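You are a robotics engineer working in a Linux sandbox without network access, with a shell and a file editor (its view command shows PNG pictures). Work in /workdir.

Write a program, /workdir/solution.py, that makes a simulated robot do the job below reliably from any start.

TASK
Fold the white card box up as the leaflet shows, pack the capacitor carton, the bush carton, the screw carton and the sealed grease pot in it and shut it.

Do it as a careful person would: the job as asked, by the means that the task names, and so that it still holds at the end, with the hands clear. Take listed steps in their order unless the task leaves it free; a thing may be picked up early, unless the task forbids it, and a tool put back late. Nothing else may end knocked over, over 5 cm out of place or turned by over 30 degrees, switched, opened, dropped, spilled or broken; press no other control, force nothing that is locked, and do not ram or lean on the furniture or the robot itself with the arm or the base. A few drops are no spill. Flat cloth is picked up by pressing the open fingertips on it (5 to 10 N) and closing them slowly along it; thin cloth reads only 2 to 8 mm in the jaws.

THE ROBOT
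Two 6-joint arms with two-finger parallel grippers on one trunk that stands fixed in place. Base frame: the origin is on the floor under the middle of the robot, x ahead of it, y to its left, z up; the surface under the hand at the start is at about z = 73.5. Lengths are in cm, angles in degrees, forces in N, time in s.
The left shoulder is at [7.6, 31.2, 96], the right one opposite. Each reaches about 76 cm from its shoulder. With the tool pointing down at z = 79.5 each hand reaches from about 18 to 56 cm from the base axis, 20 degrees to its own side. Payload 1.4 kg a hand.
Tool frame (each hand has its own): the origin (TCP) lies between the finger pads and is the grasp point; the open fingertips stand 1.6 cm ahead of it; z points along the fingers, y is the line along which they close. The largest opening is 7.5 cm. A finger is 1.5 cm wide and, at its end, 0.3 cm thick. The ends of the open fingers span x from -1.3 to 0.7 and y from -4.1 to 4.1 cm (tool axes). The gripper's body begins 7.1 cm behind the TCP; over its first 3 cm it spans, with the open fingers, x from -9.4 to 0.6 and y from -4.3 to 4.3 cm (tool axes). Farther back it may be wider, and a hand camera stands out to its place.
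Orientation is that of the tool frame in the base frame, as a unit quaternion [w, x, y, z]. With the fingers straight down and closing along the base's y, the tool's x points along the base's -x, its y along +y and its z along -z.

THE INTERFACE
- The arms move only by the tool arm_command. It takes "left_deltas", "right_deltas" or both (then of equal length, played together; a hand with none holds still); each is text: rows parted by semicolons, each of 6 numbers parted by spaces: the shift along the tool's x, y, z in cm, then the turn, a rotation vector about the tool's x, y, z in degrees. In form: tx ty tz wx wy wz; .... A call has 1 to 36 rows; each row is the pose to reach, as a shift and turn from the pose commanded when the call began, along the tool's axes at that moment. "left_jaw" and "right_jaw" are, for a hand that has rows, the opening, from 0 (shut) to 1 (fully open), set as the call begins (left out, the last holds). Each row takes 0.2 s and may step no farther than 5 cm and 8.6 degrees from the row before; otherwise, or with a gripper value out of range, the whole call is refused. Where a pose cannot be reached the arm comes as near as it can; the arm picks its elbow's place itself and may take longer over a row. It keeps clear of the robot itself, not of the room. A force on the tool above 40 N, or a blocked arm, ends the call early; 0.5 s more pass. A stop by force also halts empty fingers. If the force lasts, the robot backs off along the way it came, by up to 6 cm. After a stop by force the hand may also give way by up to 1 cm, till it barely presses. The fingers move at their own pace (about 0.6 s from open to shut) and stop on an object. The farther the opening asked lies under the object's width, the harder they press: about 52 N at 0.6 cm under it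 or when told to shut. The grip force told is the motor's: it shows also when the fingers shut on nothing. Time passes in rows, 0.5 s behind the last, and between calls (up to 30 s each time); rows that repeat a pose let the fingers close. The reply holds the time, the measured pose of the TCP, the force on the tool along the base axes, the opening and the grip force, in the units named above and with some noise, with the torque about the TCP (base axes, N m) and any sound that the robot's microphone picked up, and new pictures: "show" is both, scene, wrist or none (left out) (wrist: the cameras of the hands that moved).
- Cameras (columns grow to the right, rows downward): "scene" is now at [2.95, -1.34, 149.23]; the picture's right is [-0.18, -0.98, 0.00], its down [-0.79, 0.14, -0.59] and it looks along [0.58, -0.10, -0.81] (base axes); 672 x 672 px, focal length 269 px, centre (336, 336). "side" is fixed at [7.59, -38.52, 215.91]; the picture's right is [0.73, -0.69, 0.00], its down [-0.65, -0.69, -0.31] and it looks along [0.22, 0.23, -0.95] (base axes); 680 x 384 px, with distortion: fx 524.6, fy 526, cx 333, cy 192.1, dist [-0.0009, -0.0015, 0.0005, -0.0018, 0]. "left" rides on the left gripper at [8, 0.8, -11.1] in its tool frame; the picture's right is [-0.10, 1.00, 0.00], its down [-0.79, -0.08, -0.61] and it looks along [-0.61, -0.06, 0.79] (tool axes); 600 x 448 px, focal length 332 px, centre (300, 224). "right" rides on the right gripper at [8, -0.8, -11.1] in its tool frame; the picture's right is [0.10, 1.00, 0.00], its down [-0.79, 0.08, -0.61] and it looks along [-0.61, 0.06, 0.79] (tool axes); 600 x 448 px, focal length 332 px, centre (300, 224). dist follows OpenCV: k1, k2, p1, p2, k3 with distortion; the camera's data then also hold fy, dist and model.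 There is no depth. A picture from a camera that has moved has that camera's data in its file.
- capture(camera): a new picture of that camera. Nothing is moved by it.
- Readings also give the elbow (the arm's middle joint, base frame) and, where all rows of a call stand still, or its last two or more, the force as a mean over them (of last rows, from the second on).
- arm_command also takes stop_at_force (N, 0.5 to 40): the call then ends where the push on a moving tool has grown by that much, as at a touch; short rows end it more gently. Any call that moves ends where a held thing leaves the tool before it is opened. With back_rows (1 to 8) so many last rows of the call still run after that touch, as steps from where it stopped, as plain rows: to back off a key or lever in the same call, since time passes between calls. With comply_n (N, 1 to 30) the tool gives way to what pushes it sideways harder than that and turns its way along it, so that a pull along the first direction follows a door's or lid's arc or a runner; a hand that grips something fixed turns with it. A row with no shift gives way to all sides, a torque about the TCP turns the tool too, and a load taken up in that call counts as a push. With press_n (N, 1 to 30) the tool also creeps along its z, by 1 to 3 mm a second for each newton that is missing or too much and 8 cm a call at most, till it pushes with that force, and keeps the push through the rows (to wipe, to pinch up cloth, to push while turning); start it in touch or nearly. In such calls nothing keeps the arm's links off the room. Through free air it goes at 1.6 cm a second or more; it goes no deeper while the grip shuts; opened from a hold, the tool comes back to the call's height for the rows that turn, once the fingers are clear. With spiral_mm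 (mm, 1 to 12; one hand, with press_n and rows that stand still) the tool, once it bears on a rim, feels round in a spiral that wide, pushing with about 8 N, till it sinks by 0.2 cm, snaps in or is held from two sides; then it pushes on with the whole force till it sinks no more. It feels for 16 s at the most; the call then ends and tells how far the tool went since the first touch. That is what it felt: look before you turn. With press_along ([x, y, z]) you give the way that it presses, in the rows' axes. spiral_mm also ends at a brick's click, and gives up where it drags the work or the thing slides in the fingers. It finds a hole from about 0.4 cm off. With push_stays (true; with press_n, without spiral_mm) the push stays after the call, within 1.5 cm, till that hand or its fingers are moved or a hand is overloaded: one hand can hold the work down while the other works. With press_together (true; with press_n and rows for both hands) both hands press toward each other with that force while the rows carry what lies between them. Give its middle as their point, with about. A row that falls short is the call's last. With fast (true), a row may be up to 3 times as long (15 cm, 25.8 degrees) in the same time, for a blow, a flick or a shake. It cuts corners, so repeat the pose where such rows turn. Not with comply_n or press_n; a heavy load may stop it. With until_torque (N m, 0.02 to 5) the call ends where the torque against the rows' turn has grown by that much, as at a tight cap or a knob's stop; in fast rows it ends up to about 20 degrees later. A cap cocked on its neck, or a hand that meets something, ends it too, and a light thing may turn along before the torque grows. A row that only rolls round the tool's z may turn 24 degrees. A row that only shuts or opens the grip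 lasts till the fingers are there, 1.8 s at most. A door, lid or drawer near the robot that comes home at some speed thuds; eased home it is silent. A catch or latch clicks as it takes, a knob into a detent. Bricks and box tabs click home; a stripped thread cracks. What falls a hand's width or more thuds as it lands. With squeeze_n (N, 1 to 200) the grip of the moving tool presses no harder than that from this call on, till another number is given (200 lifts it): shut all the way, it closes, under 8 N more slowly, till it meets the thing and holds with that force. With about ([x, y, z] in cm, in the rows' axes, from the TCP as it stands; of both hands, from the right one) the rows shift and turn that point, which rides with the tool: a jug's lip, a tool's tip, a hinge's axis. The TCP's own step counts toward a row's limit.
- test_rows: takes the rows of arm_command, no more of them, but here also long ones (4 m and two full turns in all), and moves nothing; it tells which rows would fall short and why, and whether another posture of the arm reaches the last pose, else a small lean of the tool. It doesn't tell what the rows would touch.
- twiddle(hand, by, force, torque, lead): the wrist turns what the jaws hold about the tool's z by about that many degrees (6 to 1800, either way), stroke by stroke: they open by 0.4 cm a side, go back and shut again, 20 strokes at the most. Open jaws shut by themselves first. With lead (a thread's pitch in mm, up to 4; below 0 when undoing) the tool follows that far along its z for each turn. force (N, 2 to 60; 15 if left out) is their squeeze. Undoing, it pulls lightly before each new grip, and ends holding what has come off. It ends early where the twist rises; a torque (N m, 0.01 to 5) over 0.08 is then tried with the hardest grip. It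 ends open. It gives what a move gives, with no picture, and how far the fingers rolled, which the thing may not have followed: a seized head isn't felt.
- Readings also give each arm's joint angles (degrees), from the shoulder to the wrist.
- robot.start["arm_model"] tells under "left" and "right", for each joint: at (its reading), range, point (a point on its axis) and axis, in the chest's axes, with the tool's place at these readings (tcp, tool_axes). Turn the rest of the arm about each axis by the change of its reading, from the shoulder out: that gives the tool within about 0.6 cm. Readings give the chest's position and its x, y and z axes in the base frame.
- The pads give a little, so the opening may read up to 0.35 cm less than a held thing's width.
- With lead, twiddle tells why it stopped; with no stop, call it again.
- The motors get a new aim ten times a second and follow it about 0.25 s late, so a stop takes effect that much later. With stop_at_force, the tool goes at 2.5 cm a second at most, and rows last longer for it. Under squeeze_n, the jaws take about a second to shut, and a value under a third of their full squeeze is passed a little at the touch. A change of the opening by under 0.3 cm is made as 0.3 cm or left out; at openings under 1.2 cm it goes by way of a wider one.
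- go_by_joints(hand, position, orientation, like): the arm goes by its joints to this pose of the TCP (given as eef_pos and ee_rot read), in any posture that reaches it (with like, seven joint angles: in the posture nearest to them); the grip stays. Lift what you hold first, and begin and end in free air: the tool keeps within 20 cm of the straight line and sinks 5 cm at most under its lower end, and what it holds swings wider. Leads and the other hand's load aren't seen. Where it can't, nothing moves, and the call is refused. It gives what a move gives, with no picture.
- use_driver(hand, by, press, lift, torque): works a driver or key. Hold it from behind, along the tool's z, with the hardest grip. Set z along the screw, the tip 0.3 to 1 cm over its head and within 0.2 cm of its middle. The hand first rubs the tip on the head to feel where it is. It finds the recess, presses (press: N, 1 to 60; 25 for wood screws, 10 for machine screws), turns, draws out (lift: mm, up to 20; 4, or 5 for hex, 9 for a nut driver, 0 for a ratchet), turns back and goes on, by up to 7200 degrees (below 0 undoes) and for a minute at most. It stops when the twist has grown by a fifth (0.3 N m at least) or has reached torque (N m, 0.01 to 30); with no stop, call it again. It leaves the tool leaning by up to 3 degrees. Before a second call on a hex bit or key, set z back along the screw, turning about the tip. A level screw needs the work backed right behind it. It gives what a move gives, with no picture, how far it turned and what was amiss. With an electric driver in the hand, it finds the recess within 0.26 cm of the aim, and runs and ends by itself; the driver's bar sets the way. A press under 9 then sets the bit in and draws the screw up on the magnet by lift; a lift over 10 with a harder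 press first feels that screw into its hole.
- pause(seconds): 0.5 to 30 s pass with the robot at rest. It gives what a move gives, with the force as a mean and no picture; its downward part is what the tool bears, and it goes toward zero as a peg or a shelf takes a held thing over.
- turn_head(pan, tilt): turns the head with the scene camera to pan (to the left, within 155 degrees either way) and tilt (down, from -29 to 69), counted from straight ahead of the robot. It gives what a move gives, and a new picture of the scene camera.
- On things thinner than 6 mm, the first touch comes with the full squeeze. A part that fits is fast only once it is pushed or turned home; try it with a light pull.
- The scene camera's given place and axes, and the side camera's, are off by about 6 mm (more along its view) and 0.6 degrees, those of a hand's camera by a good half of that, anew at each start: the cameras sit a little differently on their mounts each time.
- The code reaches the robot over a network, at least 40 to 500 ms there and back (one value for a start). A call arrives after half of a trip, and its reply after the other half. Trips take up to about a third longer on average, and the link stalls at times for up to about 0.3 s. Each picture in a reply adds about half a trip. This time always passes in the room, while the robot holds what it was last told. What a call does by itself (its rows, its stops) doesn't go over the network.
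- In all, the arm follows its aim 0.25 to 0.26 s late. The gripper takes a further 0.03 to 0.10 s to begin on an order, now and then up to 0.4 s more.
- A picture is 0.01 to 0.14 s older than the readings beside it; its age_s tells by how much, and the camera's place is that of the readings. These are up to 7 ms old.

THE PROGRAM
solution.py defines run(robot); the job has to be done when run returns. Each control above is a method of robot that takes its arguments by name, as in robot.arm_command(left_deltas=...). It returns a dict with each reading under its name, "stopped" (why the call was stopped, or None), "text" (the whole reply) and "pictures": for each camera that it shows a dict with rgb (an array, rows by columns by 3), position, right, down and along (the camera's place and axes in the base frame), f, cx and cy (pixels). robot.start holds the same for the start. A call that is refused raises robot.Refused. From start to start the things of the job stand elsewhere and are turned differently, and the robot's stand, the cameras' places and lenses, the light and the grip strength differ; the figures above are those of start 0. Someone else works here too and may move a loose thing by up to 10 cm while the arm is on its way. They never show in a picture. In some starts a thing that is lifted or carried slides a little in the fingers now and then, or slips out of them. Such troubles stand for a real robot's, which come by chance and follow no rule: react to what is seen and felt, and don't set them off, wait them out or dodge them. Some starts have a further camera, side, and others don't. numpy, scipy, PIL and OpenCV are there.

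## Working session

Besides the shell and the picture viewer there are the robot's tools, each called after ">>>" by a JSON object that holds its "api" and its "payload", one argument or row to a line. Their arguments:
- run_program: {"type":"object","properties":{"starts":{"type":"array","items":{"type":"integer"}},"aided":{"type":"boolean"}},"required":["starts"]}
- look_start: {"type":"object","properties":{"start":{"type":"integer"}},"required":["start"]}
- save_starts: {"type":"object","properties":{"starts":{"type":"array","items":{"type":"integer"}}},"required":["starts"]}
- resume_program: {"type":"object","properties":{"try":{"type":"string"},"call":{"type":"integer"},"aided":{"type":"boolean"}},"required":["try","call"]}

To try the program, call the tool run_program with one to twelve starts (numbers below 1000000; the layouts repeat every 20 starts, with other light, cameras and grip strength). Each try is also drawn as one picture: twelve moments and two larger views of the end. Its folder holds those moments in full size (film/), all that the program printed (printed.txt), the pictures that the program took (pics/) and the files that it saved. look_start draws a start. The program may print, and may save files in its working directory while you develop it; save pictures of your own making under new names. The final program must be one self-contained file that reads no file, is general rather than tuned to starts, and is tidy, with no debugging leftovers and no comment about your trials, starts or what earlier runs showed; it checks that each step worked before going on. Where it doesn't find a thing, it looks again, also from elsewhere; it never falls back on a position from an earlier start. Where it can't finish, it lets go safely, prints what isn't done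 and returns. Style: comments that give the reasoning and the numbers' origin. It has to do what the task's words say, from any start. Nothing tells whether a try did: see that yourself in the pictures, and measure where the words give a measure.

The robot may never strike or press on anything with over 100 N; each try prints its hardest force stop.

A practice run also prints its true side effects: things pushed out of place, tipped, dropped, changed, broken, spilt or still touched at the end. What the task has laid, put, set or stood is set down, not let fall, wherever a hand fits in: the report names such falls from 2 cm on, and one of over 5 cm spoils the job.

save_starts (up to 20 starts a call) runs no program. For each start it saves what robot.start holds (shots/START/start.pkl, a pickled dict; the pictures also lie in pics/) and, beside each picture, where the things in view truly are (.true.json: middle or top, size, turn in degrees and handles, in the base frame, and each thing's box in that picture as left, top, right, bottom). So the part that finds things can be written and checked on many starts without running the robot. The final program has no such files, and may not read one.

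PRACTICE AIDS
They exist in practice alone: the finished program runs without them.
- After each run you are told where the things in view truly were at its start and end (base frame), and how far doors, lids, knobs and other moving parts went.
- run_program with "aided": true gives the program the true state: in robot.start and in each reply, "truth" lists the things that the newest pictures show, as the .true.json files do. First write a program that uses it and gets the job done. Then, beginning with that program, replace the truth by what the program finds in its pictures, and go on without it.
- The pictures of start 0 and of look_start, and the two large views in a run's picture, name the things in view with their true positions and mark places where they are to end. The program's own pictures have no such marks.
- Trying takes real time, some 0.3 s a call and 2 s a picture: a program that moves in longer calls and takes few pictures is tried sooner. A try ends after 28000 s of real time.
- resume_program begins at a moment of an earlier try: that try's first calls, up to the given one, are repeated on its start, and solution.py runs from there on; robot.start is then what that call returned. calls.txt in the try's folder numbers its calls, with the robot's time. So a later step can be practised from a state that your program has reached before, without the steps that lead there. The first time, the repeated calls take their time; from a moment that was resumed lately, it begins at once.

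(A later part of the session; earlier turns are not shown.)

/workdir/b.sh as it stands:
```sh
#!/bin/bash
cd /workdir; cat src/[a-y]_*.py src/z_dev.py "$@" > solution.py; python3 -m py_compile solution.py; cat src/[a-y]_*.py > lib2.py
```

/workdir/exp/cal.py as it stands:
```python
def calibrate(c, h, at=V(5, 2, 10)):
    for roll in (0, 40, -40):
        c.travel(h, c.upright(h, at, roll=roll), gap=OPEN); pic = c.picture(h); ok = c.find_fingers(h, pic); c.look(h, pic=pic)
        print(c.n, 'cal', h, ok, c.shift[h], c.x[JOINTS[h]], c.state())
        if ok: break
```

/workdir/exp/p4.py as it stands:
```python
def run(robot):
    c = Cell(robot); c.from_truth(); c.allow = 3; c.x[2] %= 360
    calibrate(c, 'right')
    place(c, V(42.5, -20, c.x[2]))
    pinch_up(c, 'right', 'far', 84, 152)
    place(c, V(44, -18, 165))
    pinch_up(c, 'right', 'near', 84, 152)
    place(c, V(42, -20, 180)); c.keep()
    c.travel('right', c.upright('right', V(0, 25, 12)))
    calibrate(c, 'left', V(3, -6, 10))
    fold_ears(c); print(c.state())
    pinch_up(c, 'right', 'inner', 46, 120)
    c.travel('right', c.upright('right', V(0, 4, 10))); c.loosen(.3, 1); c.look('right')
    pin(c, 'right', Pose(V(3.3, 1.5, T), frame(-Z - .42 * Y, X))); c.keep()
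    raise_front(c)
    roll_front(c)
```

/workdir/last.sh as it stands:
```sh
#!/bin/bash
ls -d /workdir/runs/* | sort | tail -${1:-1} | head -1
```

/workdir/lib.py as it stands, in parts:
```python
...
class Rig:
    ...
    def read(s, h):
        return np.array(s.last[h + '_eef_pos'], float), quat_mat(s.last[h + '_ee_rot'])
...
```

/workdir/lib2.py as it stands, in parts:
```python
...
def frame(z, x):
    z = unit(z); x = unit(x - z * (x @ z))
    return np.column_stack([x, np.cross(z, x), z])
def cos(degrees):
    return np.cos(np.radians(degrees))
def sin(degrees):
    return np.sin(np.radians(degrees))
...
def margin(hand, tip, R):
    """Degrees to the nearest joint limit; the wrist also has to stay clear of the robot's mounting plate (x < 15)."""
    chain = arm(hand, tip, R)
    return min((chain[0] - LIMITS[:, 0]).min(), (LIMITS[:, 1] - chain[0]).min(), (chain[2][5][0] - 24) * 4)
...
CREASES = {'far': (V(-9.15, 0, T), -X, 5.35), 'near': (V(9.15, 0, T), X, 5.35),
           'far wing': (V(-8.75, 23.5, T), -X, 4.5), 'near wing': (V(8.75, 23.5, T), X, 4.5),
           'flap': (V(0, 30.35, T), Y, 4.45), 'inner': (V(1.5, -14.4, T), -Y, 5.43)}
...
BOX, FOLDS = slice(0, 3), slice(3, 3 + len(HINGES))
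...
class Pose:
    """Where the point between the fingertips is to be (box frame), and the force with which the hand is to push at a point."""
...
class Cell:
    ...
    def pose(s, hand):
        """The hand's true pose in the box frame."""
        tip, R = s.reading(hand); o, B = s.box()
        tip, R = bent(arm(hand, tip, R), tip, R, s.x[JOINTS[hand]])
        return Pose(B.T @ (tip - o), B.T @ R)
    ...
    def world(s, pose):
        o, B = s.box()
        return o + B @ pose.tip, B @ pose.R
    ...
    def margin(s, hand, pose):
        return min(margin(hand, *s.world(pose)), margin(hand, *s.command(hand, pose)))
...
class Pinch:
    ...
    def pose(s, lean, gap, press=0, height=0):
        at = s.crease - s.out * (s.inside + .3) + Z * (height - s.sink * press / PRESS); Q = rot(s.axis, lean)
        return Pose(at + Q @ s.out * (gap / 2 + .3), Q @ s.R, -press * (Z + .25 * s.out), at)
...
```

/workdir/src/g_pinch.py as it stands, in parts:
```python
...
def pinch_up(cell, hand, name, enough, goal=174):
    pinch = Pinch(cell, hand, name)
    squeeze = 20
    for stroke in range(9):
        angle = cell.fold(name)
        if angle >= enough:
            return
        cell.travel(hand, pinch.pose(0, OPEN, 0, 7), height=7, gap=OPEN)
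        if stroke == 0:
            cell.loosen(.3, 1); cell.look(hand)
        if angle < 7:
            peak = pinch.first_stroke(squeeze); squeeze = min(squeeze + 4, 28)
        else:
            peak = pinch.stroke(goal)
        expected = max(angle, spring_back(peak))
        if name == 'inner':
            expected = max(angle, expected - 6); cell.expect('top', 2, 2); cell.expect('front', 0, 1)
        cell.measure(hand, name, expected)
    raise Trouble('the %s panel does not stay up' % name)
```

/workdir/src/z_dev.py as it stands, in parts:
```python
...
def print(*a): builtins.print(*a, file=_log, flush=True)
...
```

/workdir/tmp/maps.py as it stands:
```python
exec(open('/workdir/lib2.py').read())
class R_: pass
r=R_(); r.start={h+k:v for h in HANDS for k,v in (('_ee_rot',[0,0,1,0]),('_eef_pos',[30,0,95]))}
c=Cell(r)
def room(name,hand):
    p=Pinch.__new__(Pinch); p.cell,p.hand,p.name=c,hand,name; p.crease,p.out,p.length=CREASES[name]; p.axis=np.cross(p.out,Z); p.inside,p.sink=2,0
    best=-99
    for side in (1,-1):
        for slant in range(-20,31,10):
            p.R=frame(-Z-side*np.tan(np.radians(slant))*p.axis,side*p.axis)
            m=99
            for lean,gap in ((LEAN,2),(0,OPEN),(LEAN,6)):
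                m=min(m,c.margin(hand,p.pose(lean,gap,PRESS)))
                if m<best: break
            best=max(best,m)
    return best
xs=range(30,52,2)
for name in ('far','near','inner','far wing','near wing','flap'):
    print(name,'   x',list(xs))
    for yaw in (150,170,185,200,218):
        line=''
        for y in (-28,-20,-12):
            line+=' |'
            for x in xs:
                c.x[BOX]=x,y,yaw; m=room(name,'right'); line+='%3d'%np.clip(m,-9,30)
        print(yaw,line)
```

```bash
cd /workdir && cat > log.sh <<'E'
#!/bin/bash
# log.sh [run prefix]
if [ -n "$1" ]; then D=$(ls -d /workdir/runs/$1* | head -1); else D=$(/workdir/last.sh); fi
sed -E 's/ [a-z]+=-?0\b//g; s/ boxerr/ e/; s/; the commanded pose.*//; s/stopped in //' $D/log.txt | cut -c1-${W:-190}
E
W=120 ./log.sh 058_start5 | head -48;  W=100 ./log.sh 058_start8 | grep -v "^[0-9]* to\|!"
```

```text
2 cal right True [ 0.12  0.36 -0.25] [-0.6  -0.74  0.43 -0.33 -0.41  1.46] [] e 0.0 0.0 0.0 m167
5 drag [-1.5   3.97 -9.18] [-0.2   0.68 -0.02] [ 0.42 -5.64 15.1 ]
6 drag [-1.91  4.95 -9.2 ] [-0.26  0.83  0.02] [-2.85 -5.22 15.3 ]
7 drag [-2.26  5.76 -9.16] [-0.31  0.98  0.02] [-1.55 -5.32 13.1 ]
10 place [ 0.85 -1.53  0.  ] left [ 0.67 -0.98  0.48] True [] e 0.0 0.1 -0.4 m157
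22 far ok +3 (35, 35) 1.1 [far 16/18] e 0.2 -0.1 0.2 m159
30 far ok +1 (41, 41) 1.3 [far 31/31] e 0.2 -0.2 0.4 m139
39 far ok +1 (42, 42) 1.2 [far 44/45] e 0.3 -0.1 -0.5 m143
47 to 122.37670838597 2.8 2.5 sink 0.00 [ 0. -1. 24.] 0
49 far ok +1 (35, 35) 2.4 [far 66/64] e 0.1 0.1 -0.2 m113
56 to 126.0 3.5 3.2 sink 0.00 [-1. -1. 25.] 2
57 to 130.02926231084552 3.3 3.2 sink 0.05 [ 2. -1. 28.] 1
59 far ok +1 (32, 32) 1.9 [far 74/73] e 0.1 0.1 0.3 m113
66 to 126.0 4.0 3.6 sink 0.00 [-0. -2. 24.] 0
67 to 129.79889869072053 3.8 3.6 sink 0.08 [ 4. -1. 31.] 0
68 to 137.79889869072053 3.4 3.2 sink -0.02 [-2. -0. 20.] 4
69 to 145.79889869072053 3.0 2.6 sink 0.14 [-1. -1. 21.] 5
70 to 153.79889869072053 2.5 2.2 sink 0.30 [-4. -0. 19.] 7
72 far ok +1 (28, 28) 1.5 [far 85/84 ff 0/-6 fb 0/-6] e 0.2 0.1 -0.1 m109
76 carry far 1 0.25 [1.27 1.28 0.3 ]
80 place [  4.06   1.77 -25.92] left [ 0.23 -0.06 -0.61] True [far 84/84 ff 0/-6 fb -0/-6] e 0.4 0.1 -0.4 m145
90 near ok +1 (30, 40) 3.0 [near 13/15 ff 0/-6 fb -0/-6] e 0.1 0.1 0.4 m115
98 near ok +1 (41, 41) 1.4 [near 26/26 ff 0/-6 fb -0/-6] e 0.3 0.1 0.3 m126
107 near ok +1 (42, 42) 1.4 [near 34/34 ff 0/-6 fb -0/-6] e 0.2 0.0 0.2 m127
116 near ok +1 (43, 43) 1.3 [near 43/44 ff 0/-6 fb -0/-6] e 0.2 0.1 0.3 m128
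127 near ok +3 (40, 40) 1.3 [near 58/57 ff 0/-6 fb -0/-6] e 0.2 0.1 0.4 m110
134 to 126.0 2.9 2.8 sink 0.00 [ 6.  2. 22.] 0
135 to 131.72950442520693 2.7 2.4 sink 0.13 [-2. -3. 23.] 0
137 near ok +1 (37, 38) 2.5 [near 69/68 ff 0/-6 fb -0/-6] e 0.1 0.1 0.4 m111
144 to 126.0 3.6 3.5 sink 0.00 [ 5.  1. 23.] 0
145 to 128.50878537269517 3.5 3.1 sink 0.10 [ 5.  0. 22.] 0
146 to 136.50878537269517 3.1 2.8 sink 0.22 [ 4. -0. 24.] 0
147 to 144.50878537269517 2.7 2.5 sink 0.29 [ 4.  0. 23.] 4
148 to 152.50878537269517 2.3 2.0 sink 0.39 [ 4.  0. 22.] 5
150 near ok +1 (36, 37) 1.9 [near 79/79 ff 0/-6 fb -0/-6] e 0.2 0.0 0.3 m110
156 to 126.0 4.4 4.0 sink 0.00 [ 4.  1. 24.] 0
157 to 129.3433239886164 4.2 4.0 sink 0.08 [ 4.  1. 23.] 0
158 to 137.3433239886164 3.8 3.6 sink 0.17 [ 4.  1. 24.] 0
159 to 145.3433239886164 3.3 3.0 sink 0.25 [ 4.  1. 22.] 4
160 to 153.3433239886164 2.7 2.5 sink 0.36 [ 4.  0. 22.] 5
162 near ok +1 (34, 35) 1.8 [near 82/82 ff 0/-6 fb -0/-6] e 0.1 0.1 0.1 m110
168 to 126.0 4.7 4.2 sink 0.00 [ 6.  2. 22.] 0
169 to 128.30439465534056 4.5 4.2 sink 0.12 [ 4.  1. 24.] 0
170 to 136.30439465534056 4.0 3.7 sink 0.19 [ 5.  1. 24.] 0
171 to 144.30439465534056 3.5 3.3 sink 0.26 [ 5.  0. 24.] 1
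   ! 172 row 3 (right hand): the held thing left the tool
172 to 152.30439465534056 3.0 2.5 sink 0.35 [ 0. -0.  3.] 1
173 to 152.30439465534056 3.0 2.7 sink 0.35 [ 1. -2. 25.] 0
2 cal right True [ 0.33  0.02 -0.52] [-0.61 -0.64  0.62 -0.43 -1.08  1.39] [] e 0.0 0.0 0.0 m172
5 drag [-2.97  2.43 -9.11] [-1.13  1.4   0.02] [ 4.51 -2.66 10.8 ]
6 drag [-3.69  2.73 -9.2 ] [-1.19  1.45  0.03] [-0.38 -4.99 11.8 ]
7 drag [-4.38  3.03 -9.24] [-1.22  1.45  0.02] [ 5.89 -3.21 12.3 ]
10 place [ 1.85 -1.64  0.  ] left [ 0.96 -0.7   0.79] True [] e 0.0 0.1 0.2 m169
22 far ok +3 (39, 39) 1.1 [far 16/18] e 0.1 0.1 0.5 m163
30 far ok +1 (42, 42) 1.3 [far 32/32] e 0.1 -0.1 -0.1 m133
39 far ok +1 (43, 43) 1.2 [far 46/46] e -0.0 -0.1 0.1 m137
50 far ok +1 (34, 34) 1.9 [far 74/73] e 0.0 0.1 0.6 m108
63 far ok +1 (30, 31) 1.5 [far 84/84 ff 0/-6 fb 0/-6] e 0.1 0.1 0.3 m107
67 carry far 1 0.26 [-1.13 -0.54  0.5 ]
71 place [  4.41   1.82 -18.27] left [ 0.13 -0.05 -0.48] True [far 84/84 ff 0/-6 fb 0/-6] e 0.3 0.2 
82 near ok +1 (29, 39) 2.8 [near 15/16 ff 0/-6 fb 0/-6] e 0.1 0.1 0.5 m126
90 near ok +1 (42, 42) 1.5 [near 26/26 ff 0/-6 fb 0/-6] e 0.1 0.1 0.4 m128
99 near ok +1 (43, 43) 1.4 [near 35/35 ff 0/-6 fb 0/-6] e 0.1 0.1 0.3 m134
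108 near ok +1 (42, 42) 1.3 [near 47/47 ff 0/-6 fb 0/-6] e 0.1 0.1 0.2 m135
119 near ok +1 (38, 38) 2.4 [near 68/67 ff 0/-6 fb 0/-6] e -0.0 0.1 0.4 m129
132 near ok +1 (35, 35) 1.4 [near 80/80 ff 0/-6 fb 0/-6] e 0.1 0.1 0.3 m128
145 near ok +1 (31, 31) 1.7 [near 81/81 ff 0/-6 fb 0/-6] e -0.0 0.1 -0.3 m124
157 near ok +1 (33, 34) 1.3 [near 82/83 nf 0/-3 nb 0/-3 ff 0/-6 fb 0/-6] e 0.1 0.1 0.6 m130
169 near ok +1 (33, 34) 1.3 [near 84/84 nf 0/-6 nb 0/-6 ff 0/-6 fb 0/-6] e 0.0 0.0 0.2 m129
```

```bash
cd /workdir
python3 - <<'E'
s=open('/workdir/src/g_pinch.py').read()
import re
s=re.sub(r"                if b > 120: print.*\n","",s).replace("for stroke in range(9)","for stroke in range(11)")
open('/workdir/src/g_pinch.py','w').write(s)
s=open('/workdir/exp/p4.py').read().replace("84, 152","82, 162")
open('/workdir/exp/p4.py','w').write(s)
E
./b.sh exp/cal.py exp/p4.py
```

```text
(no output)
```

>>> {"api": "run_program", "payload": {
  "starts": [5,1,8],
  "aided": true
}}

```text
start 5: the program crashed; ended at 510 s after 338 calls; force stops 3, the hardest at 62 N; side effects: none; picture: runs/059_start5/film.png
truly, at the start (base frame, cm): white card box middle [41.6, -18.5, 73.6], turned -171.0 degrees; capacitor carton middle [58.9, 30.7, 75.8], turned -7.0 degrees; white card box inside top [41.6, -18.7, 73.8], turned -171.0 degrees; bush carton middle [65.2, 24.0, 75.7], turned -7.0 degrees; screw carton middle [57.6, 19.8, 75.6], turned -7.0 degrees; sealed grease pot middle [64.0, 14.0, 75.7], turned -7.0 degrees; white card box right front ear middle [28.1, -9.2, 73.6], turned to -0.0 degrees (shut 90.0, open 0.0); white card box front wall middle [39.8, -7.3, 73.6], turned to -0.0 degrees (shut 90.0, open 0.0); white card box wall top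 middle [39.3, -4.4, 73.6], turned to -0.0 degrees (shut 90.0, open 0.0); white card box inner wall middle [38.9, -1.5, 73.6], turned to -0.0 degrees (shut 90.0, open 0.0); white card box right side middle [29.9, -20.4, 73.6], turned to 0.0 degrees (shut 90.0, open 0.0); white card box left front ear middle [51.4, -5.6, 73.6], turned to -0.0 degrees (shut 90.0, open 0.0); white card box left side middle [53.2, -16.7, 73.6], turned to 0.0 degrees (shut 90.0, open 0.0); white card box right back ear middle [31.7, -31.5, 73.6], turned to 0.0 degrees (shut 90.0, open 0.0); white card box back wall middle [43.3, -29.7, 73.6], turned to -0.0 degrees (shut 90.0, open 0.0); white card box left back ear middle [55.0, -27.8, 73.6], turned to 0.0 degrees (shut 90.0, open 0.0)
truly, at the end (base frame, cm): white card box middle [41.8, -19.9, 73.7], turned 180.0 degrees; capacitor carton middle [58.9, 30.7, 75.8], turned -7.0 degrees; white card box inside top [41.8, -20.1, 73.8], turned 180.0 degrees; bush carton middle [65.2, 24.0, 75.7], turned -7.0 degrees; screw carton middle [57.6, 19.8, 75.6], turned -7.0 degrees; sealed grease pot middle [64.0, 14.0, 75.7], turned -7.0 degrees; white card box wall top middle [41.9, -5.6, 73.7], turned to 0.3 degrees (shut 90.0, open 0.0); white card box inner wall middle [41.9, -2.6, 73.7], turned to 0.1 degrees (shut 90.0, open 0.0); white card box right front ear middle [34.8, -10.9, 77.0], turned to 77.0 degrees (shut 90.0, open 0.0); white card box front wall middle [41.9, -8.6, 73.7], turned to 0.0 degrees (shut 90.0, open 0.0); white card box left front ear middle [48.5, -11.0, 76.6], turned to 78.2 degrees (shut 90.0, open 0.0); white card box right side middle [32.0, -19.9, 76.2], turned to 74.9 degrees (shut 90.0, open 0.0); white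 card box left side middle [51.3, -19.9, 76.3], turned to 83.6 degrees (shut 90.0, open 0.0); white card box right back ear middle [34.8, -28.2, 77.0], turned to 90.6 degrees (shut 90.0, open 0.0); white card box left back ear middle [48.3, -28.2, 76.6], turned to 90.9 degrees (shut 90.0, open 0.0); white card box back wall middle [41.8, -31.2, 73.7], turned to -0.1 degrees (shut 90.0, open 0.0)
truly, parts that move: white card box right front ear turns from 90 (shut) to 0 (open) degrees: -0 at the start, -10.2 to 151 on the way, 77 at the end; white card box front wall turns from 90 (shut) to 0 (open) degrees: -0 at the start, -0 to 0.2 on the way, 0 at the end; white card box wall top turns from 90 (shut) to 0 (open) degrees: -0 at the start, -0.1 to 0.3 on the way, 0.3 at the end; white card box inner wall turns from 90 (shut) to 0 (open) degrees: -0 at the start, -0 to 0.1 on the way, 0.1 at the end; white card box right side turns from 90 (shut) to 0 (open) degrees: 0 at the start, 0 to 139.7 on the way, 74.9 at the end; white card box left front ear turns from 90 (shut) to 0 (open) degrees: -0 at the start, -24.9 to 153.3 on the way, 78.2 at the end; white card box left side turns from 90 (shut) to 0 (open) degrees: 0 at the start, 0 to 147.2 on the way, 83.6 at the end; white card box right back ear turns from 90 (shut) to 0 (open) degrees: 0 at the start, -10.2 to 166.3 on the way, 90.6 at the end
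Traceback (most recent call last):
  File "solution.py", line 773, in run
    pinch_up(c, 'right', 'inner', 46, 120)
    ~~~~~~~~^^^^^^^^^^^^^^^^^^^^^^^^^^^^^^
  File "solution.py", line 593, in pinch_up
    raise Trouble('the %s panel does not stay up' % name)
<run_path>.Trouble: the inner panel does not stay up

start 1: the program ran to its end; ended at 446 s after 282 calls; force stops 4, the hardest at 48 N; side effects: kitbox front is still touched; picture: runs/059_start1/film.png
truly, at the start (base frame, cm): white card box middle [37.6, -16.0, 73.6], turned 172.0 degrees; capacitor carton middle [46.7, 17.5, 75.8], turned -127.0 degrees; white card box inside top [37.5, -16.1, 73.8], turned 172.0 degrees; bush carton middle [37.7, 15.5, 75.7], turned -127.0 degrees; screw carton middle [38.0, 24.1, 75.6], turned -127.0 degrees; sealed grease pot middle [29.8, 21.5, 75.7], turned -127.0 degrees; white card box right side middle [25.9, -14.3, 73.6], turned to -0.0 degrees (shut 90.0, open 0.0); white card box right front ear middle [27.4, -3.2, 73.6], turned to -0.0 degrees (shut 90.0, open 0.0); white card box front wall middle [39.1, -4.8, 73.6], turned to -0.0 degrees (shut 90.0, open 0.0); white card box wall top middle [39.6, -1.8, 73.6], turned to -0.0 degrees (shut 90.0, open 0.0); white card box inner wall middle [40.0, 1.1, 73.6], turned to -0.0 degrees (shut 90.0, open 0.0); white card box right back ear middle [24.3, -25.5, 73.6], turned to 0.0 degrees (shut 90.0, open 0.0); spares board middle [38.6, 19.2, 74.1], turned -127.0 degrees; white card box back wall middle [36.0, -27.2, 73.6], turned to -0.0 degrees (shut 90.0, open 0.0); white card box left side middle [49.3, -17.6, 73.6], turned to 0.0 degrees (shut 90.0, open 0.0); white card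 box left front ear middle [50.8, -6.5, 73.6], turned to -0.0 degrees (shut 90.0, open 0.0)
truly, at the end (base frame, cm): white card box middle [42.8, -19.1, 73.7], turned 179.0 degrees; capacitor carton middle [46.7, 17.5, 75.8], turned -127.0 degrees; white card box inside top [42.8, -19.2, 73.8], turned 179.0 degrees; bush carton middle [37.7, 15.5, 75.7], turned -127.0 degrees; screw carton middle [38.0, 24.1, 75.6], turned -127.0 degrees; sealed grease pot middle [29.8, 21.5, 75.7], turned -127.0 degrees; white card box wall top middle [43.0, -4.8, 73.7], turned to 0.3 degrees (shut 90.0, open 0.0); white card box front wall middle [43.0, -7.7, 73.6], turned to -0.0 degrees (shut 90.0, open 0.0); white card box inner wall middle [43.0, -1.8, 73.7], turned to 0.1 degrees (shut 90.0, open 0.0); white card box right front ear middle [35.9, -10.0, 77.0], turned to 77.4 degrees (shut 90.0, open 0.0); white card box left front ear middle [49.4, -10.1, 76.5], turned to 76.7 degrees (shut 90.0, open 0.0); white card box right side middle [33.0, -19.0, 76.2], turned to 75.0 degrees (shut 90.0, open 0.0); white card box left side middle [52.2, -19.2, 76.3], turned to 85.7 degrees (shut 90.0, open 0.0); spares board middle [38.6, 19.2, 74.1], turned -127.0 degrees; white card box right back ear middle [35.7, -27.3, 77.0], turned to 90.1 degrees (shut 90.0, open 0.0); white card box left back ear middle [49.2, -27.5, 76.5], turned to 89.8 degrees (shut 90.0, open 0.0)
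truly, parts that move: white card box right side turns from 90 (shut) to 0 (open) degrees: -0 at the start, -0 to 144.3 on the way, 75 at the end; white card box right front ear turns from 90 (shut) to 0 (open) degrees: -0 at the start, -16.8 to 150.9 on the way, 77.4 at the end; white card box front wall turns from 90 (shut) to 0 (open) degrees: -0 at the start, -0 to 0.1 on the way, -0 at the end; white card box wall top turns from 90 (shut) to 0 (open) degrees: -0 at the start, -0.2 to 0.3 on the way, 0.3 at the end; white card box inner wall turns from 90 (shut) to 0 (open) degrees: -0 at the start, -0 to 0.2 on the way, 0.1 at the end; white card box right back ear turns from 90 (shut) to 0 (open) degrees: 0 at the start, -17 to 167.8 on the way, 90.1 at the end; white card box back wall turns from 90 (shut) to 0 (open) degrees: -0 at the start, -0.1 to 0.1 on the way, -0 at the end; white card box left side turns from 90 (shut) to 0 (open) degrees: 0 at the start, 0 to 147.4 on the way, 85.7 at the end

start 8: the program crashed; ended at 476 s after 334 calls; force stops 1, the hardest at 46 N; side effects: none; picture: runs/059_start8/film.png
truly, at the start (base frame, cm): white card box middle [40.6, -18.4, 73.6], turned -178.0 degrees; capacitor carton middle [55.3, 15.7, 75.8], turned -123.0 degrees; white card box inside top [40.6, -18.6, 73.8], turned -178.0 degrees; bush carton middle [46.4, 13.2, 75.7], turned -123.0 degrees; screw carton middle [46.1, 21.8, 75.6], turned -123.0 degrees; sealed grease pot middle [38.1, 18.7, 75.7], turned -123.0 degrees; white card box right front ear middle [28.4, -7.6, 73.6], turned to -0.0 degrees (shut 90.0, open 0.0); white card box right side middle [28.8, -18.9, 73.6], turned to -0.0 degrees (shut 90.0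, open 0.0); white card box front wall middle [40.2, -7.1, 73.6], turned to -0.0 degrees (shut 90.0, open 0.0); white card box wall top middle [40.1, -4.1, 73.6], turned to -0.0 degrees (shut 90.0, open 0.0); white card box inner wall middle [40.0, -1.2, 73.6], turned to -0.0 degrees (shut 90.0, open 0.0); white card box right back ear middle [29.2, -30.1, 73.6], turned to 0.0 degrees (shut 90.0, open 0.0); white card box back wall middle [41.0, -29.8, 73.6], turned to -0.0 degrees (shut 90.0, open 0.0); white card box left front ear middle [52.0, -6.8, 73.6], turned to -0.0 degrees (shut 90.0, open 0.0); white card box left side middle [52.4, -18.0, 73.6], turned to 0.0 degrees (shut 90.0, open 0.0); white card box right lid wing middle [30.6, -41.3, 73.6], turned to 0.0 degrees (shut 90.0, open 0.0)
truly, at the end (base frame, cm): white card box middle [42.0, -20.1, 73.7], turned -180.0 degrees; capacitor carton middle [55.3, 15.7, 75.8], turned -123.0 degrees; white card box inside top [42.0, -20.3, 73.8], turned -180.0 degrees; bush carton middle [46.4, 13.2, 75.7], turned -123.0 degrees; screw carton middle [46.1, 21.8, 75.6], turned -123.0 degrees; sealed grease pot middle [38.1, 18.7, 75.7], turned -123.0 degrees; white card box right front ear middle [34.9, -11.2, 76.9], turned to 77.5 degrees (shut 90.0, open 0.0); white card box wall top middle [41.9, -5.8, 73.7], turned to 0.1 degrees (shut 90.0, open 0.0); white card box front wall middle [41.9, -8.8, 73.6], turned to 0.0 degrees (shut 90.0, open 0.0); white card box inner wall middle [41.9, -2.8, 73.7], turned to 0.1 degrees (shut 90.0, open 0.0); white card box left front ear middle [48.5, -11.0, 76.6], turned to 75.2 degrees (shut 90.0, open 0.0); white card box right side middle [32.2, -20.2, 76.2], turned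 to 76.3 degrees (shut 90.0, open 0.0); white card box left side middle [51.4, -20.0, 76.3], turned to 84.2 degrees (shut 90.0, open 0.0); white card box right back ear middle [35.2, -28.5, 76.9], turned to 89.3 degrees (shut 90.0, open 0.0); spares board middle [47.1, 16.9, 74.1], turned -123.0 degrees; white card box left back ear middle [48.6, -28.3, 76.6], turned to 90.7 degrees (shut 90.0, open 0.0)
truly, parts that move: white card box right front ear turns from 90 (shut) to 0 (open) degrees: -0 at the start, -18.7 to 152.7 on the way, 77.5 at the end; white card box right side turns from 90 (shut) to 0 (open) degrees: -0 at the start, -0 to 144.9 on the way, 76.3 at the end; white card box front wall turns from 90 (shut) to 0 (open) degrees: -0 at the start, -0.1 to 0.2 on the way, 0 at the end; white card box wall top turns from 90 (shut) to 0 (open) degrees: -0 at the start, -0.1 to 0.1 on the way, 0.1 at the end; white card box inner wall turns from 90 (shut) to 0 (open) degrees: -0 at the start, -0 to 0.2 on the way, 0.1 at the end; white card box right back ear turns from 90 (shut) to 0 (open) degrees: 0 at the start, -18.9 to 165.5 on the way, 89.3 at the end; white card box back wall turns from 90 (shut) to 0 (open) degrees: -0 at the start, -0.2 to 0.1 on the way, 0 at the end; white card box left front ear turns from 90 (shut) to 0 (open) degrees: -0 at the start, -27.9 to 147.8 on the way, 75.2 at the end
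Traceback (most recent call last):
  File "solution.py", line 773, in run
    pinch_up(c, 'right', 'inner', 46, 120)
    ~~~~~~~~^^^^^^^^^^^^^^^^^^^^^^^^^^^^^^
  File "solution.py", line 593, in pinch_up
    raise Trouble('the %s panel does not stay up' % name)
<run_path>.Trouble: the inner panel does not stay up
```

```bash
cd /workdir; W=150 ./log.sh 059_start5 | sed -n '/cal left/,$p' | grep -v "inner ok"
```

```text
162 cal left False [0. 0. 0.] [-0.06  0.15  0.02 -1.25 -0.17  0.38] [near 80/82 far 84/84 ff 0/-6 fb -0/-6] e 0.8 -0.2 0.7 m197
164 cal left False [0. 0. 0.] [-0.05  0.12  0.01 -1.2   0.03  0.92] [near 80/82 far 84/84 ff 0/-6 fb -0/-6] e 0.7 -0.2 0.2 m151
166 cal left False [0. 0. 0.] [-0.03  0.18  0.02 -1.32  0.33  1.39] [near 80/82 far 84/84 ff 0/-6 fb -0/-6] e 0.6 -0.3 -0.3 m159
169 pin left [ 2.53 -4.68 20.  ] [ 2.49 -7.75 -0.24]
173 swept [-2.92  1.37 -0.5 ] [near 80/86 nb -0/112 ff 0/-6 fb -0/-6] e 0.4 -0.4 -0.7 m117
181 swept [-1.03  2.59 -0.4 ] [near 80/77 ff 0/-6 fb 0/113] e 0.5 -0.5 -0.7 m99
190 pin left [ 2.45 -3.97 18.4 ] [ -6.17 -18.26  -0.34]
194 swept [-2.27 -2.33 -1.2 ] [nf 0/151 far 84/78 ff 0/-6] e 0.1 0.0 -0.7 m78
200 pin left [ 3.02 -1.46 24.  ] [  7.03 -18.36   0.02]
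204 swept [5.89 1.33 2.8 ] [ff 0/153] e 0.1 0.1 -0.3 m86
   ! 205  ['right hand out of reach, approached as far as the arm can: row 4 (row 4: the arm would meet the other arm; short by 2.1 cm and 0.0 degrees
   ! 206  ['right hand out of reach, approached as far as the arm can: row 1 (row 1: the arm would meet the other arm; short by 2.7 cm and 0.0 degrees
   ! 208  ['left hand out of reach, approached as far as the arm can: row 2 (row 2: the arm would meet the other arm; short by 1.8 cm and 0.0 degrees)
211 near back ok +3 (10, 14) 0.9 [nb 91/91] e 0.2 0.0 -0.0 m198
212 near front ok +1 (10, 10) 0.8 [nf 77/77] e 0.3 0.1 -0.0 m197
215 far back ok +3 (8, 13) 1.1 [fb 92/91] e 0.2 -0.3 -0.2 m133
216 far front ok +1 (15, 17) 0.9 [ff 79/78] e 0.2 -0.3 -0.2 m131
[near 75/75 nf 77/77 nb 91/91 far 83/84 ff 79/78 fb 92/91] e 0.2 -0.3 -0.2 m131
   ! 217  ['right hand out of reach, approached as far as the arm can: row 9 (row 9: the arm would meet the other arm; short by 2.9 cm and 1.0 degrees
   ! 219  ['right hand out of reach, approached as far as the arm can: row 1 (row 1: the arm would meet the other arm; short by 2.3 cm and 1.0 degrees
   ! 220  ['right hand out of reach, approached as far as the arm can: row 1 (row 1: the arm would meet the other arm; short by 0.5 cm and 0.0 degrees
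   ! 221  ['right hand out of reach, approached as far as the arm can: row 1 (row 1: the arm would meet the other arm; short by 2.9 cm and 1.0 degrees
   ! 222  ['right hand out of reach, approached as far as the arm can: row 1 (row 1: the arm would meet the other arm; short by 3.0 cm and 1.0 degrees
   ! 223  ['right hand out of reach, approached as far as the arm can: row 1 (row 1: the arm would meet the other arm; short by 2.3 cm and 1.0 degrees
   ! 224  ['right hand out of reach, approached as far as the arm can: row 1 (row 1: the arm would meet the other arm; short by 2.5 cm and 1.0 degrees
   ! 225  ['right hand out of reach, approached as far as the arm can: row 1 (row 1: the arm would meet the other arm; short by 2.5 cm and 1.0 degrees
   ! 226  ['right hand out of reach, approached as far as the arm can: row 1 (row 1: the arm would meet the other arm; short by 2.9 cm and 2.0 degrees
   ! 227 row 6 (right hand): the force on the tool passed its limit at 62 N (the reading []
   ! 229  ['right hand out of reach, approached as far as the arm can: row 4 (row 4: the arm would meet the other arm; short by 0.8 cm and 4.0 degrees
   ! 230  ['right hand out of reach, approached as far as the arm can: row 1 (row 1: the arm would meet the other arm; short by 1.6 cm and 5.0 degrees
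   ! 231  ['right hand out of reach, approached as far as the arm can: row 1 (row 1: the arm would meet the other arm; short by 0.6 cm and 2.0 degrees
   ! 232  ['right hand out of reach, approached as far as the arm can: row 1 (row 1: the arm would meet the other arm; short by 2.3 cm and 6.0 degrees
   ! 233  ['right hand out of reach, approached as far as the arm can: row 1 (row 1: the arm would meet the other arm; short by 2.5 cm and 6.0 degrees
   ! 234  ['right hand out of reach, approached as far as the arm can: row 1 (row 1: the arm would meet the other arm; short by 2.5 cm and 6.0 degrees
   ! 235  ['right hand out of reach, approached as far as the arm can: row 1 (row 1: the arm would meet the other arm; short by 2.6 cm and 6.0 degrees
   ! 236  ['right hand out of reach, approached as far as the arm can: row 1 (row 1: the arm would meet the other arm; short by 2.6 cm and 6.0 degrees
   ! 237  ['right hand out of reach, approached as far as the arm can: row 1 (row 1: the arm would meet the other arm; short by 2.5 cm and 3.0 degrees
   ! 238  ['right hand out of reach, approached as far as the arm can: row 1 (row 1: the arm would meet the other arm; short by 2.5 cm and 4.0 degrees
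   ! 240  ['right hand out of reach, approached as far as the arm can: row 2 (row 2: the arm would meet the other arm; short by 1.0 cm and 5.0 degrees
   ! 241  ['right hand out of reach, approached as far as the arm can: row 1 (row 1: the arm would meet the other arm; short by 1.5 cm and 5.0 degrees
   ! 242  ['right hand out of reach, approached as far as the arm can: row 1 (row 1: the arm would meet the other arm; short by 0.6 cm and 2.0 degrees
   ! 243  ['right hand out of reach, approached as far as the arm can: row 1 (row 1: the arm would meet the other arm; short by 2.3 cm and 6.0 degrees
   ! 244  ['right hand out of reach, approached as far as the arm can: row 1 (row 1: the arm would meet the other arm; short by 2.4 cm and 6.0 degrees
   ! 245  ['right hand out of reach, approached as far as the arm can: row 1 (row 1: the arm would meet the other arm; short by 2.5 cm and 6.0 degrees
   ! 246  ['right hand out of reach, approached as far as the arm can: row 1 (row 1: the arm would meet the other arm; short by 2.6 cm and 6.0 degrees
   ! 247  ['right hand out of reach, approached as far as the arm can: row 1 (row 1: the arm would meet the other arm; short by 2.6 cm and 6.0 degrees
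   ! 248  ['right hand out of reach, approached as far as the arm can: row 1 (row 1: the arm would meet the other arm; short by 2.6 cm and 3.0 degrees
   ! 249  ['right hand out of reach, approached as far as the arm can: row 1 (row 1: the arm would meet the other arm; short by 2.5 cm and 4.0 degrees
   ! 251  ['right hand out of reach, approached as far as the arm can: row 2 (row 2: the arm would meet the other arm; short by 1.0 cm and 5.0 degrees
   ! 252  ['right hand out of reach, approached as far as the arm can: row 1 (row 1: the arm would meet the other arm; short by 1.6 cm and 5.0 degrees
   ! 253  ['right hand out of reach, approached as far as the arm can: row 1 (row 1: the arm would meet the other arm; short by 0.6 cm and 2.0 degrees
   ! 254  ['right hand out of reach, approached as far as the arm can: row 1 (row 1: the arm would meet the other arm; short by 2.3 cm and 6.0 degrees
   ! 255  ['right hand out of reach, approached as far as the arm can: row 1 (row 1: the arm would meet the other arm; short by 2.4 cm and 6.0 degrees
   ! 256  ['right hand out of reach, approached as far as the arm can: row 1 (row 1: the arm would meet the other arm; short by 2.5 cm and 6.0 degrees
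   ! 257  ['right hand out of reach, approached as far as the arm can: row 1 (row 1: the arm would meet the other arm; short by 2.6 cm and 6.0 degrees
   ! 258  ['right hand out of reach, approached as far as the arm can: row 1 (row 1: the arm would meet the other arm; short by 2.6 cm and 6.0 degrees
   ! 259  ['right hand out of reach, approached as far as the arm can: row 1 (row 1: the arm would meet the other arm; short by 2.5 cm and 3.0 degrees
   ! 260 row 5 (right hand): the force on the tool passed its limit at 50 N (the reading []
   ! 262  ['right hand out of reach, approached as far as the arm can: row 4 (row 4: the arm would meet the other arm; short by 0.9 cm and 8.0 degrees
   ! 263  ['right hand out of reach, approached as far as the arm can: row 1 (row 1: the arm would meet the other arm; short by 1.4 cm and 7.0 degrees
   ! 264  ['right hand out of reach, approached as far as the arm can: row 1 (row 1: the arm would meet the other arm; short by 0.6 cm and 2.0 degrees
   ! 265  ['right hand out of reach, approached as far as the arm can: row 1 (row 1: the arm would meet the other arm; short by 1.7 cm and 6.0 degrees
   ! 266  ['right hand out of reach, approached as far as the arm can: row 1 (row 1: the arm would meet the other arm; short by 1.8 cm and 6.0 degrees
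   ! 267  ['right hand out of reach, approached as far as the arm can: row 1 (row 1: the arm would meet the other arm; short by 1.9 cm and 6.0 degrees
   ! 268  ['right hand out of reach, approached as far as the arm can: row 1 (row 1: the arm would meet the other arm; short by 1.9 cm and 6.0 degrees
   ! 269  ['right hand out of reach, approached as far as the arm can: row 1 (row 1: the arm would meet the other arm; short by 1.9 cm and 6.0 degrees
   ! 270  ['right hand out of reach, approached as far as the arm can: row 1 (row 1: the arm would meet the other arm; short by 2.5 cm and 4.0 degrees
   ! 271  ['right hand out of reach, approached as far as the arm can: row 1 (row 1: the arm would meet the other arm; short by 2.2 cm and 2.0 degrees
   ! 273  ['right hand out of reach, approached as far as the arm can: row 2 (row 2: the arm would meet the other arm; short by 0.8 cm and 7.0 degrees
   ! 274  ['right hand out of reach, approached as far as the arm can: row 1 (row 1: the arm would meet the other arm; short by 1.4 cm and 7.0 degrees
   ! 275  ['right hand out of reach, approached as far as the arm can: row 1 (row 1: the arm would meet the other arm; short by 0.5 cm and 2.0 degrees
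   ! 276  ['right hand out of reach, approached as far as the arm can: row 1 (row 1: the arm would meet the other arm; short by 1.7 cm and 6.0 degrees
   ! 277  ['right hand out of reach, approached as far as the arm can: row 1 (row 1: the arm would meet the other arm; short by 1.8 cm and 6.0 degrees
   ! 278  ['right hand out of reach, approached as far as the arm can: row 1 (row 1: the arm would meet the other arm; short by 1.9 cm and 6.0 degrees
   ! 279  ['right hand out of reach, approached as far as the arm can: row 1 (row 1: the arm would meet the other arm; short by 2.0 cm and 6.0 degrees
   ! 280  ['right hand out of reach, approached as far as the arm can: row 1 (row 1: the arm would meet the other arm; short by 2.0 cm and 6.0 degrees
   ! 281  ['right hand out of reach, approached as far as the arm can: row 1 (row 1: the arm would meet the other arm; short by 2.5 cm and 4.0 degrees
   ! 282  ['right hand out of reach, approached as far as the arm can: row 1 (row 1: the arm would meet the other arm; short by 1.9 cm and 1.0 degrees
   ! 284  ['right hand out of reach, approached as far as the arm can: row 2 (row 2: the arm would meet the other arm; short by 0.8 cm and 6.0 degrees
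   ! 285  ['right hand out of reach, approached as far as the arm can: row 1 (row 1: the arm would meet the other arm; short by 1.4 cm and 7.0 degrees
   ! 286  ['right hand out of reach, approached as far as the arm can: row 1 (row 1: the arm would meet the other arm; short by 0.5 cm and 2.0 degrees
   ! 287  ['right hand out of reach, approached as far as the arm can: row 1 (row 1: the arm would meet the other arm; short by 1.8 cm and 6.0 degrees
   ! 288  ['right hand out of reach, approached as far as the arm can: row 1 (row 1: the arm would meet the other arm; short by 1.8 cm and 6.0 degrees
   ! 289  ['right hand out of reach, approached as far as the arm can: row 1 (row 1: the arm would meet the other arm; short by 1.9 cm and 6.0 degrees
   ! 290  ['right hand out of reach, approached as far as the arm can: row 1 (row 1: the arm would meet the other arm; short by 2.0 cm and 6.0 degrees
   ! 291  ['right hand out of reach, approached as far as the arm can: row 1 (row 1: the arm would meet the other arm; short by 2.0 cm and 6.0 degrees
   ! 292  ['right hand out of reach, approached as far as the arm can: row 1 (row 1: the arm would meet the other arm; short by 2.5 cm and 4.0 degrees
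   ! 293 row 5 (right hand): the force on the tool passed its limit at 46 N (the reading []
   ! 295  ['right hand out of reach, approached as far as the arm can: row 4 (row 4: the arm would meet the other arm; short by 0.9 cm and 8.0 degrees
   ! 296  ['right hand out of reach, approached as far as the arm can: row 1 (row 1: the arm would meet the other arm; short by 1.5 cm and 7.0 degrees
   ! 297  ['right hand out of reach, approached as far as the arm can: row 1 (row 1: the arm would meet the other arm; short by 0.5 cm and 2.0 degrees
   ! 298  ['right hand out of reach, approached as far as the arm can: row 1 (row 1: the arm would meet the other arm; short by 1.8 cm and 6.0 degrees
   ! 299  ['right hand out of reach, approached as far as the arm can: row 1 (row 1: the arm would meet the other arm; short by 1.9 cm and 6.0 degrees
   ! 300  ['right hand out of reach, approached as far as the arm can: row 1 (row 1: the arm would meet the other arm; short by 1.9 cm and 6.0 degrees
   ! 301  ['right hand out of reach, approached as far as the arm can: row 1 (row 1: the arm would meet the other arm; short by 1.9 cm and 6.0 degrees
   ! 302  ['right hand out of reach, approached as far as the arm can: row 1 (row 1: the arm would meet the other arm; short by 2.0 cm and 6.0 degrees
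   ! 303  ['right hand out of reach, approached as far as the arm can: row 1 (row 1: the arm would meet the other arm; short by 2.5 cm and 4.0 degrees
   ! 304  ['right hand out of reach, approached as far as the arm can: row 1 (row 1: the arm would meet the other arm; short by 2.2 cm and 2.0 degrees
   ! 306  ['right hand out of reach, approached as far as the arm can: row 2 (row 2: the arm would meet the other arm; short by 0.8 cm and 7.0 degrees
   ! 307  ['right hand out of reach, approached as far as the arm can: row 1 (row 1: the arm would meet the other arm; short by 1.4 cm and 7.0 degrees
   ! 308  ['right hand out of reach, approached as far as the arm can: row 1 (row 1: the arm would meet the other arm; short by 0.5 cm and 2.0 degrees
   ! 309  ['right hand out of reach, approached as far as the arm can: row 1 (row 1: the arm would meet the other arm; short by 1.8 cm and 6.0 degrees
   ! 310  ['right hand out of reach, approached as far as the arm can: row 1 (row 1: the arm would meet the other arm; short by 1.8 cm and 6.0 degrees
   ! 311  ['right hand out of reach, approached as far as the arm can: row 1 (row 1: the arm would meet the other arm; short by 1.9 cm and 6.0 degrees
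   ! 312  ['right hand out of reach, approached as far as the arm can: row 1 (row 1: the arm would meet the other arm; short by 2.0 cm and 6.0 degrees
   ! 313  ['right hand out of reach, approached as far as the arm can: row 1 (row 1: the arm would meet the other arm; short by 2.0 cm and 6.0 degrees
   ! 314  ['right hand out of reach, approached as far as the arm can: row 1 (row 1: the arm would meet the other arm; short by 2.6 cm and 4.0 degrees
   ! 315  ['right hand out of reach, approached as far as the arm can: row 1 (row 1: the arm would meet the other arm; short by 2.3 cm and 2.0 degrees
   ! 317  ['right hand out of reach, approached as far as the arm can: row 2 (row 2: the arm would meet the other arm; short by 0.8 cm and 7.0 degrees
   ! 318  ['right hand out of reach, approached as far as the arm can: row 1 (row 1: the arm would meet the other arm; short by 1.4 cm and 7.0 degrees
   ! 319  ['right hand out of reach, approached as far as the arm can: row 1 (row 1: the arm would meet the other arm; short by 0.6 cm and 2.0 degrees
   ! 320  ['right hand out of reach, approached as far as the arm can: row 1 (row 1: the arm would meet the other arm; short by 1.8 cm and 6.0 degrees
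   ! 321  ['right hand out of reach, approached as far as the arm can: row 1 (row 1: the arm would meet the other arm; short by 1.8 cm and 6.0 degrees
   ! 322  ['right hand out of reach, approached as far as the arm can: row 1 (row 1: the arm would meet the other arm; short by 1.9 cm and 6.0 degrees
   ! 323  ['right hand out of reach, approached as far as the arm can: row 1 (row 1: the arm would meet the other arm; short by 2.0 cm and 6.0 degrees
   ! 324  ['right hand out of reach, approached as far as the arm can: row 1 (row 1: the arm would meet the other arm; short by 2.0 cm and 6.0 degrees
   ! 325  ['right hand out of reach, approached as far as the arm can: row 1 (row 1: the arm would meet the other arm; short by 2.5 cm and 4.0 degrees
   ! 326  ['right hand out of reach, approached as far as the arm can: row 1 (row 1: the arm would meet the other arm; short by 2.0 cm and 1.0 degrees
   ! 328  ['right hand out of reach, approached as far as the arm can: row 2 (row 2: the arm would meet the other arm; short by 0.9 cm and 7.0 degrees
   ! 329  ['right hand out of reach, approached as far as the arm can: row 1 (row 1: the arm would meet the other arm; short by 1.4 cm and 7.0 degrees
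   ! 330  ['right hand out of reach, approached as far as the arm can: row 1 (row 1: the arm would meet the other arm; short by 0.5 cm and 2.0 degrees
   ! 331  ['right hand out of reach, approached as far as the arm can: row 1 (row 1: the arm would meet the other arm; short by 1.8 cm and 6.0 degrees
   ! 332  ['right hand out of reach, approached as far as the arm can: row 1 (row 1: the arm would meet the other arm; short by 1.9 cm and 6.0 degrees
   ! 333  ['right hand out of reach, approached as far as the arm can: row 1 (row 1: the arm would meet the other arm; short by 1.9 cm and 6.0 degrees
   ! 334  ['right hand out of reach, approached as far as the arm can: row 1 (row 1: the arm would meet the other arm; short by 2.0 cm and 6.0 degrees
   ! 335  ['right hand out of reach, approached as far as the arm can: row 1 (row 1: the arm would meet the other arm; short by 2.0 cm and 6.0 degrees
   ! 336  ['right hand out of reach, approached as far as the arm can: row 1 (row 1: the arm would meet the other arm; short by 2.5 cm and 4.0 degrees
   ! 337  ['right hand out of reach, approached as far as the arm can: row 1 (row 1: the arm would meet the other arm; short by 2.3 cm and 2.0 degrees
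```

```bash
cd /workdir
sed -i 's/| cut -c1/| sed -E "s\/hand out of reach, approached as far as the arm can\/OOR\/; s\/the arm would \/\/" | cut -c1/' log.sh && sed -i 's/$/ | awk "\/^   !\/{n++; if(n>3) next; print; next} {n=0; print}"/;1,3s/ | awk.*//' log.sh && cat log.sh
cat > tmp/maps2.py <<'E'
exec(open('/workdir/tmp/maps.py').read().split('def room')[0])
def room(hand,wall,end):
    out,along=CREASES[wall][1],(-Y if end=='front' else Y); best=(-99,0)
    for slant in (0,.2,-.2,.4,-.4,-.6):
        R=frame(-Z+slant*along,-along); m=99
        for a,z in ((-38,1.1),(-38,7.5),(60,1.1),(120,1.1)):
            tip=out*(9.4-4.6*sin(a)-3)+along*(8.33+4.6*cos(a))+Z*z
            m=min(m,margin(hand,*c.world(Pose(tip,R))))
        best=max(best,(min(m,30)-abs(slant),slant))
    return best
xs=range(32,48,2)
for hand,wall,end in (('left','far','front'),('left','near','front'),('right','near','front'),('right','far','back'),('right','near','back')):
    print(hand,wall,end,'   x',list(xs))
    for yaw in (165,180,195,210):
        line=''
        for y in (-24,-20,-16):
            line+=' |'
            for x in xs:
                c.x[BOX]=x,y,yaw; m=room(hand,wall,end); line+='%3d'%np.clip(m[0],-9,30)+{0:' ',.2:'+',.4:'*',-.2:'a',-.4:'b',-.6:'c'}[m[1]]
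        print(yaw,line)
E
python3 tmp/maps2.py
```

```text
#!/bin/bash
# log.sh [run prefix]
if [ -n "$1" ]; then D=$(ls -d /workdir/runs/$1* | head -1); else D=$(/workdir/last.sh); fi
sed -E 's/ [a-z]+=-?0\b//g; s/ boxerr/ e/; s/; the commanded pose.*//; s/stopped in //' $D/log.txt | sed -E "s/hand out of reach, approached as far as the arm can/OOR/; s/the arm would //" | cut -c1-${W:-190} | awk "/^   !/{n++; if(n>3) next; print; next} {n=0; print}"
left far front    x [32, 34, 36, 38, 40, 42, 44, 46]
165  | -8b -7c -9c -9c -9c -9c -9c -9c | -5c -3c -1c -9c -9c -9c -9c -9c | -1c  0c  2c  3c -9c -9c -9c -9c
180  | -9b -9b -9b -9b -9b -9b -9c -9c | -9b -9b -9b -9b -9b -9b -9b -9c | -9b -9b -9b -9b -9b -9b -9b -8b
195  | -9b -9b -9b -9b -9b -9b -9b -9b | -9b -9b -9b -9b -9b -9b -9b -9b | -9b -9b -9b -9b -9b -9b -9b -9b
210  | -9  -9  -9  -9  -9a -9a -9a -9a | -9  -9  -9a -9a -9a -9a -9a -9a | -9  -9a -9a -9a -9a -9b -9b -9a
left near front    x [32, 34, 36, 38, 40, 42, 44, 46]
165  | -9b -9b -8c -6c -4c -3c -1c  0c | -8c -6c -4c -2c -1c  0c  2c  3c | -4c -2c  0c  1c  3c  4c  6c  7c
180  | -9b -9b -9b -9b -9b -9b -9b -9b | -9c -9c -9c -9c -9c -9c -9b -9b | -9c -9c -9c -9c -9c -9b -9b -9b
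195  | -9  -9a -9a -9b -9b -9b -9b -9b | -9a -9b -9b -9b -9b -9b -9b -9b | -9b -9b -9b -9b -9b -9b -9b -9b
210  | -9a -9a -9a -9  -9  -9  -9  -9  | -9a -9a -9  -9  -9  -9a -9  -9  | -9a -9  -9  -9  -9a -9  -9  -9a
right near front    x [32, 34, 36, 38, 40, 42, 44, 46]
165  | 19b 24a 29a 30  30  30  30  30  | 16a 24a 29  30  30  30  30  29+ | 16a 21a 29  30  30  29+ 29+ 29+
180  | -4   3  11  19  27  30  30  30  | -4   3  11  19  27  30  30  30  | -4   3  11  19  27  30  30  30 
195  | -9* -5*  2* 10* 18* 26* 29+ 30  | -9* -5*  2* 10* 18* 26* 29+ 30  | -9* -5*  2* 10* 18* 26* 29+ 30 
210  | -9* -9* -3*  4* 11* 14+ 16+ 21  | -9* -9* -3*  4* 12* 17* 22+ 22  | -9* -9* -3*  4* 12* 20* 22* 26+
right far back    x [32, 34, 36, 38, 40, 42, 44, 46]
165  | 23  29a 29b 29b 29b 29b 29b 26b | 21a 26b 29c 29c 29c 28c 27c 26c | 18b 23c 22c 21c 21c 20c 19c 19c
180  | 30  30  30  30  30  29+ 24+ 20* | 29a 29a 29a 29a 29a 28  23  19+ | 29b 29b 29b 29b 29b 27a 24a 19 
195  | 30  30  30  29+ 29+ 29* 26* 20* | 30  30  30  29+ 29+ 29* 24* 17* | 30  30  30  29+ 28+ 25* 20* 12*
210  | 30  30  29+ 29+ 29* 29* 28* 15* | 30  30  29+ 29+ 29* 29* 25*  8* | 30  30  29+ 29* 29* 26* 20* -9*
right near back    x [32, 34, 36, 38, 40, 42, 44, 46]
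165  | -9* -5*  2*  6+ 12+ 19  23a 28b | -9* -5* -1+  4+ 11  15a 20b 25c | -9* -9+ -4+  3   7a 12b 17c 18c
180  | -4   3  11  19  27  30  30  30  | -4   3  11  19  27  29a 29a 29a | -4   3  11  19  26a 29b 29b 29b
195  | 21c 27b 29a 30  30  30  30  30  | 21c 29c 29a 30  30  30  30  30  | 21c 29c 29a 30  30  30  30  30 
210  | 30  30  30  30  30  30  30  30  | 30  30  30  30  30  30  30  30  | 30  30  30  30  30  30  30  30 
```

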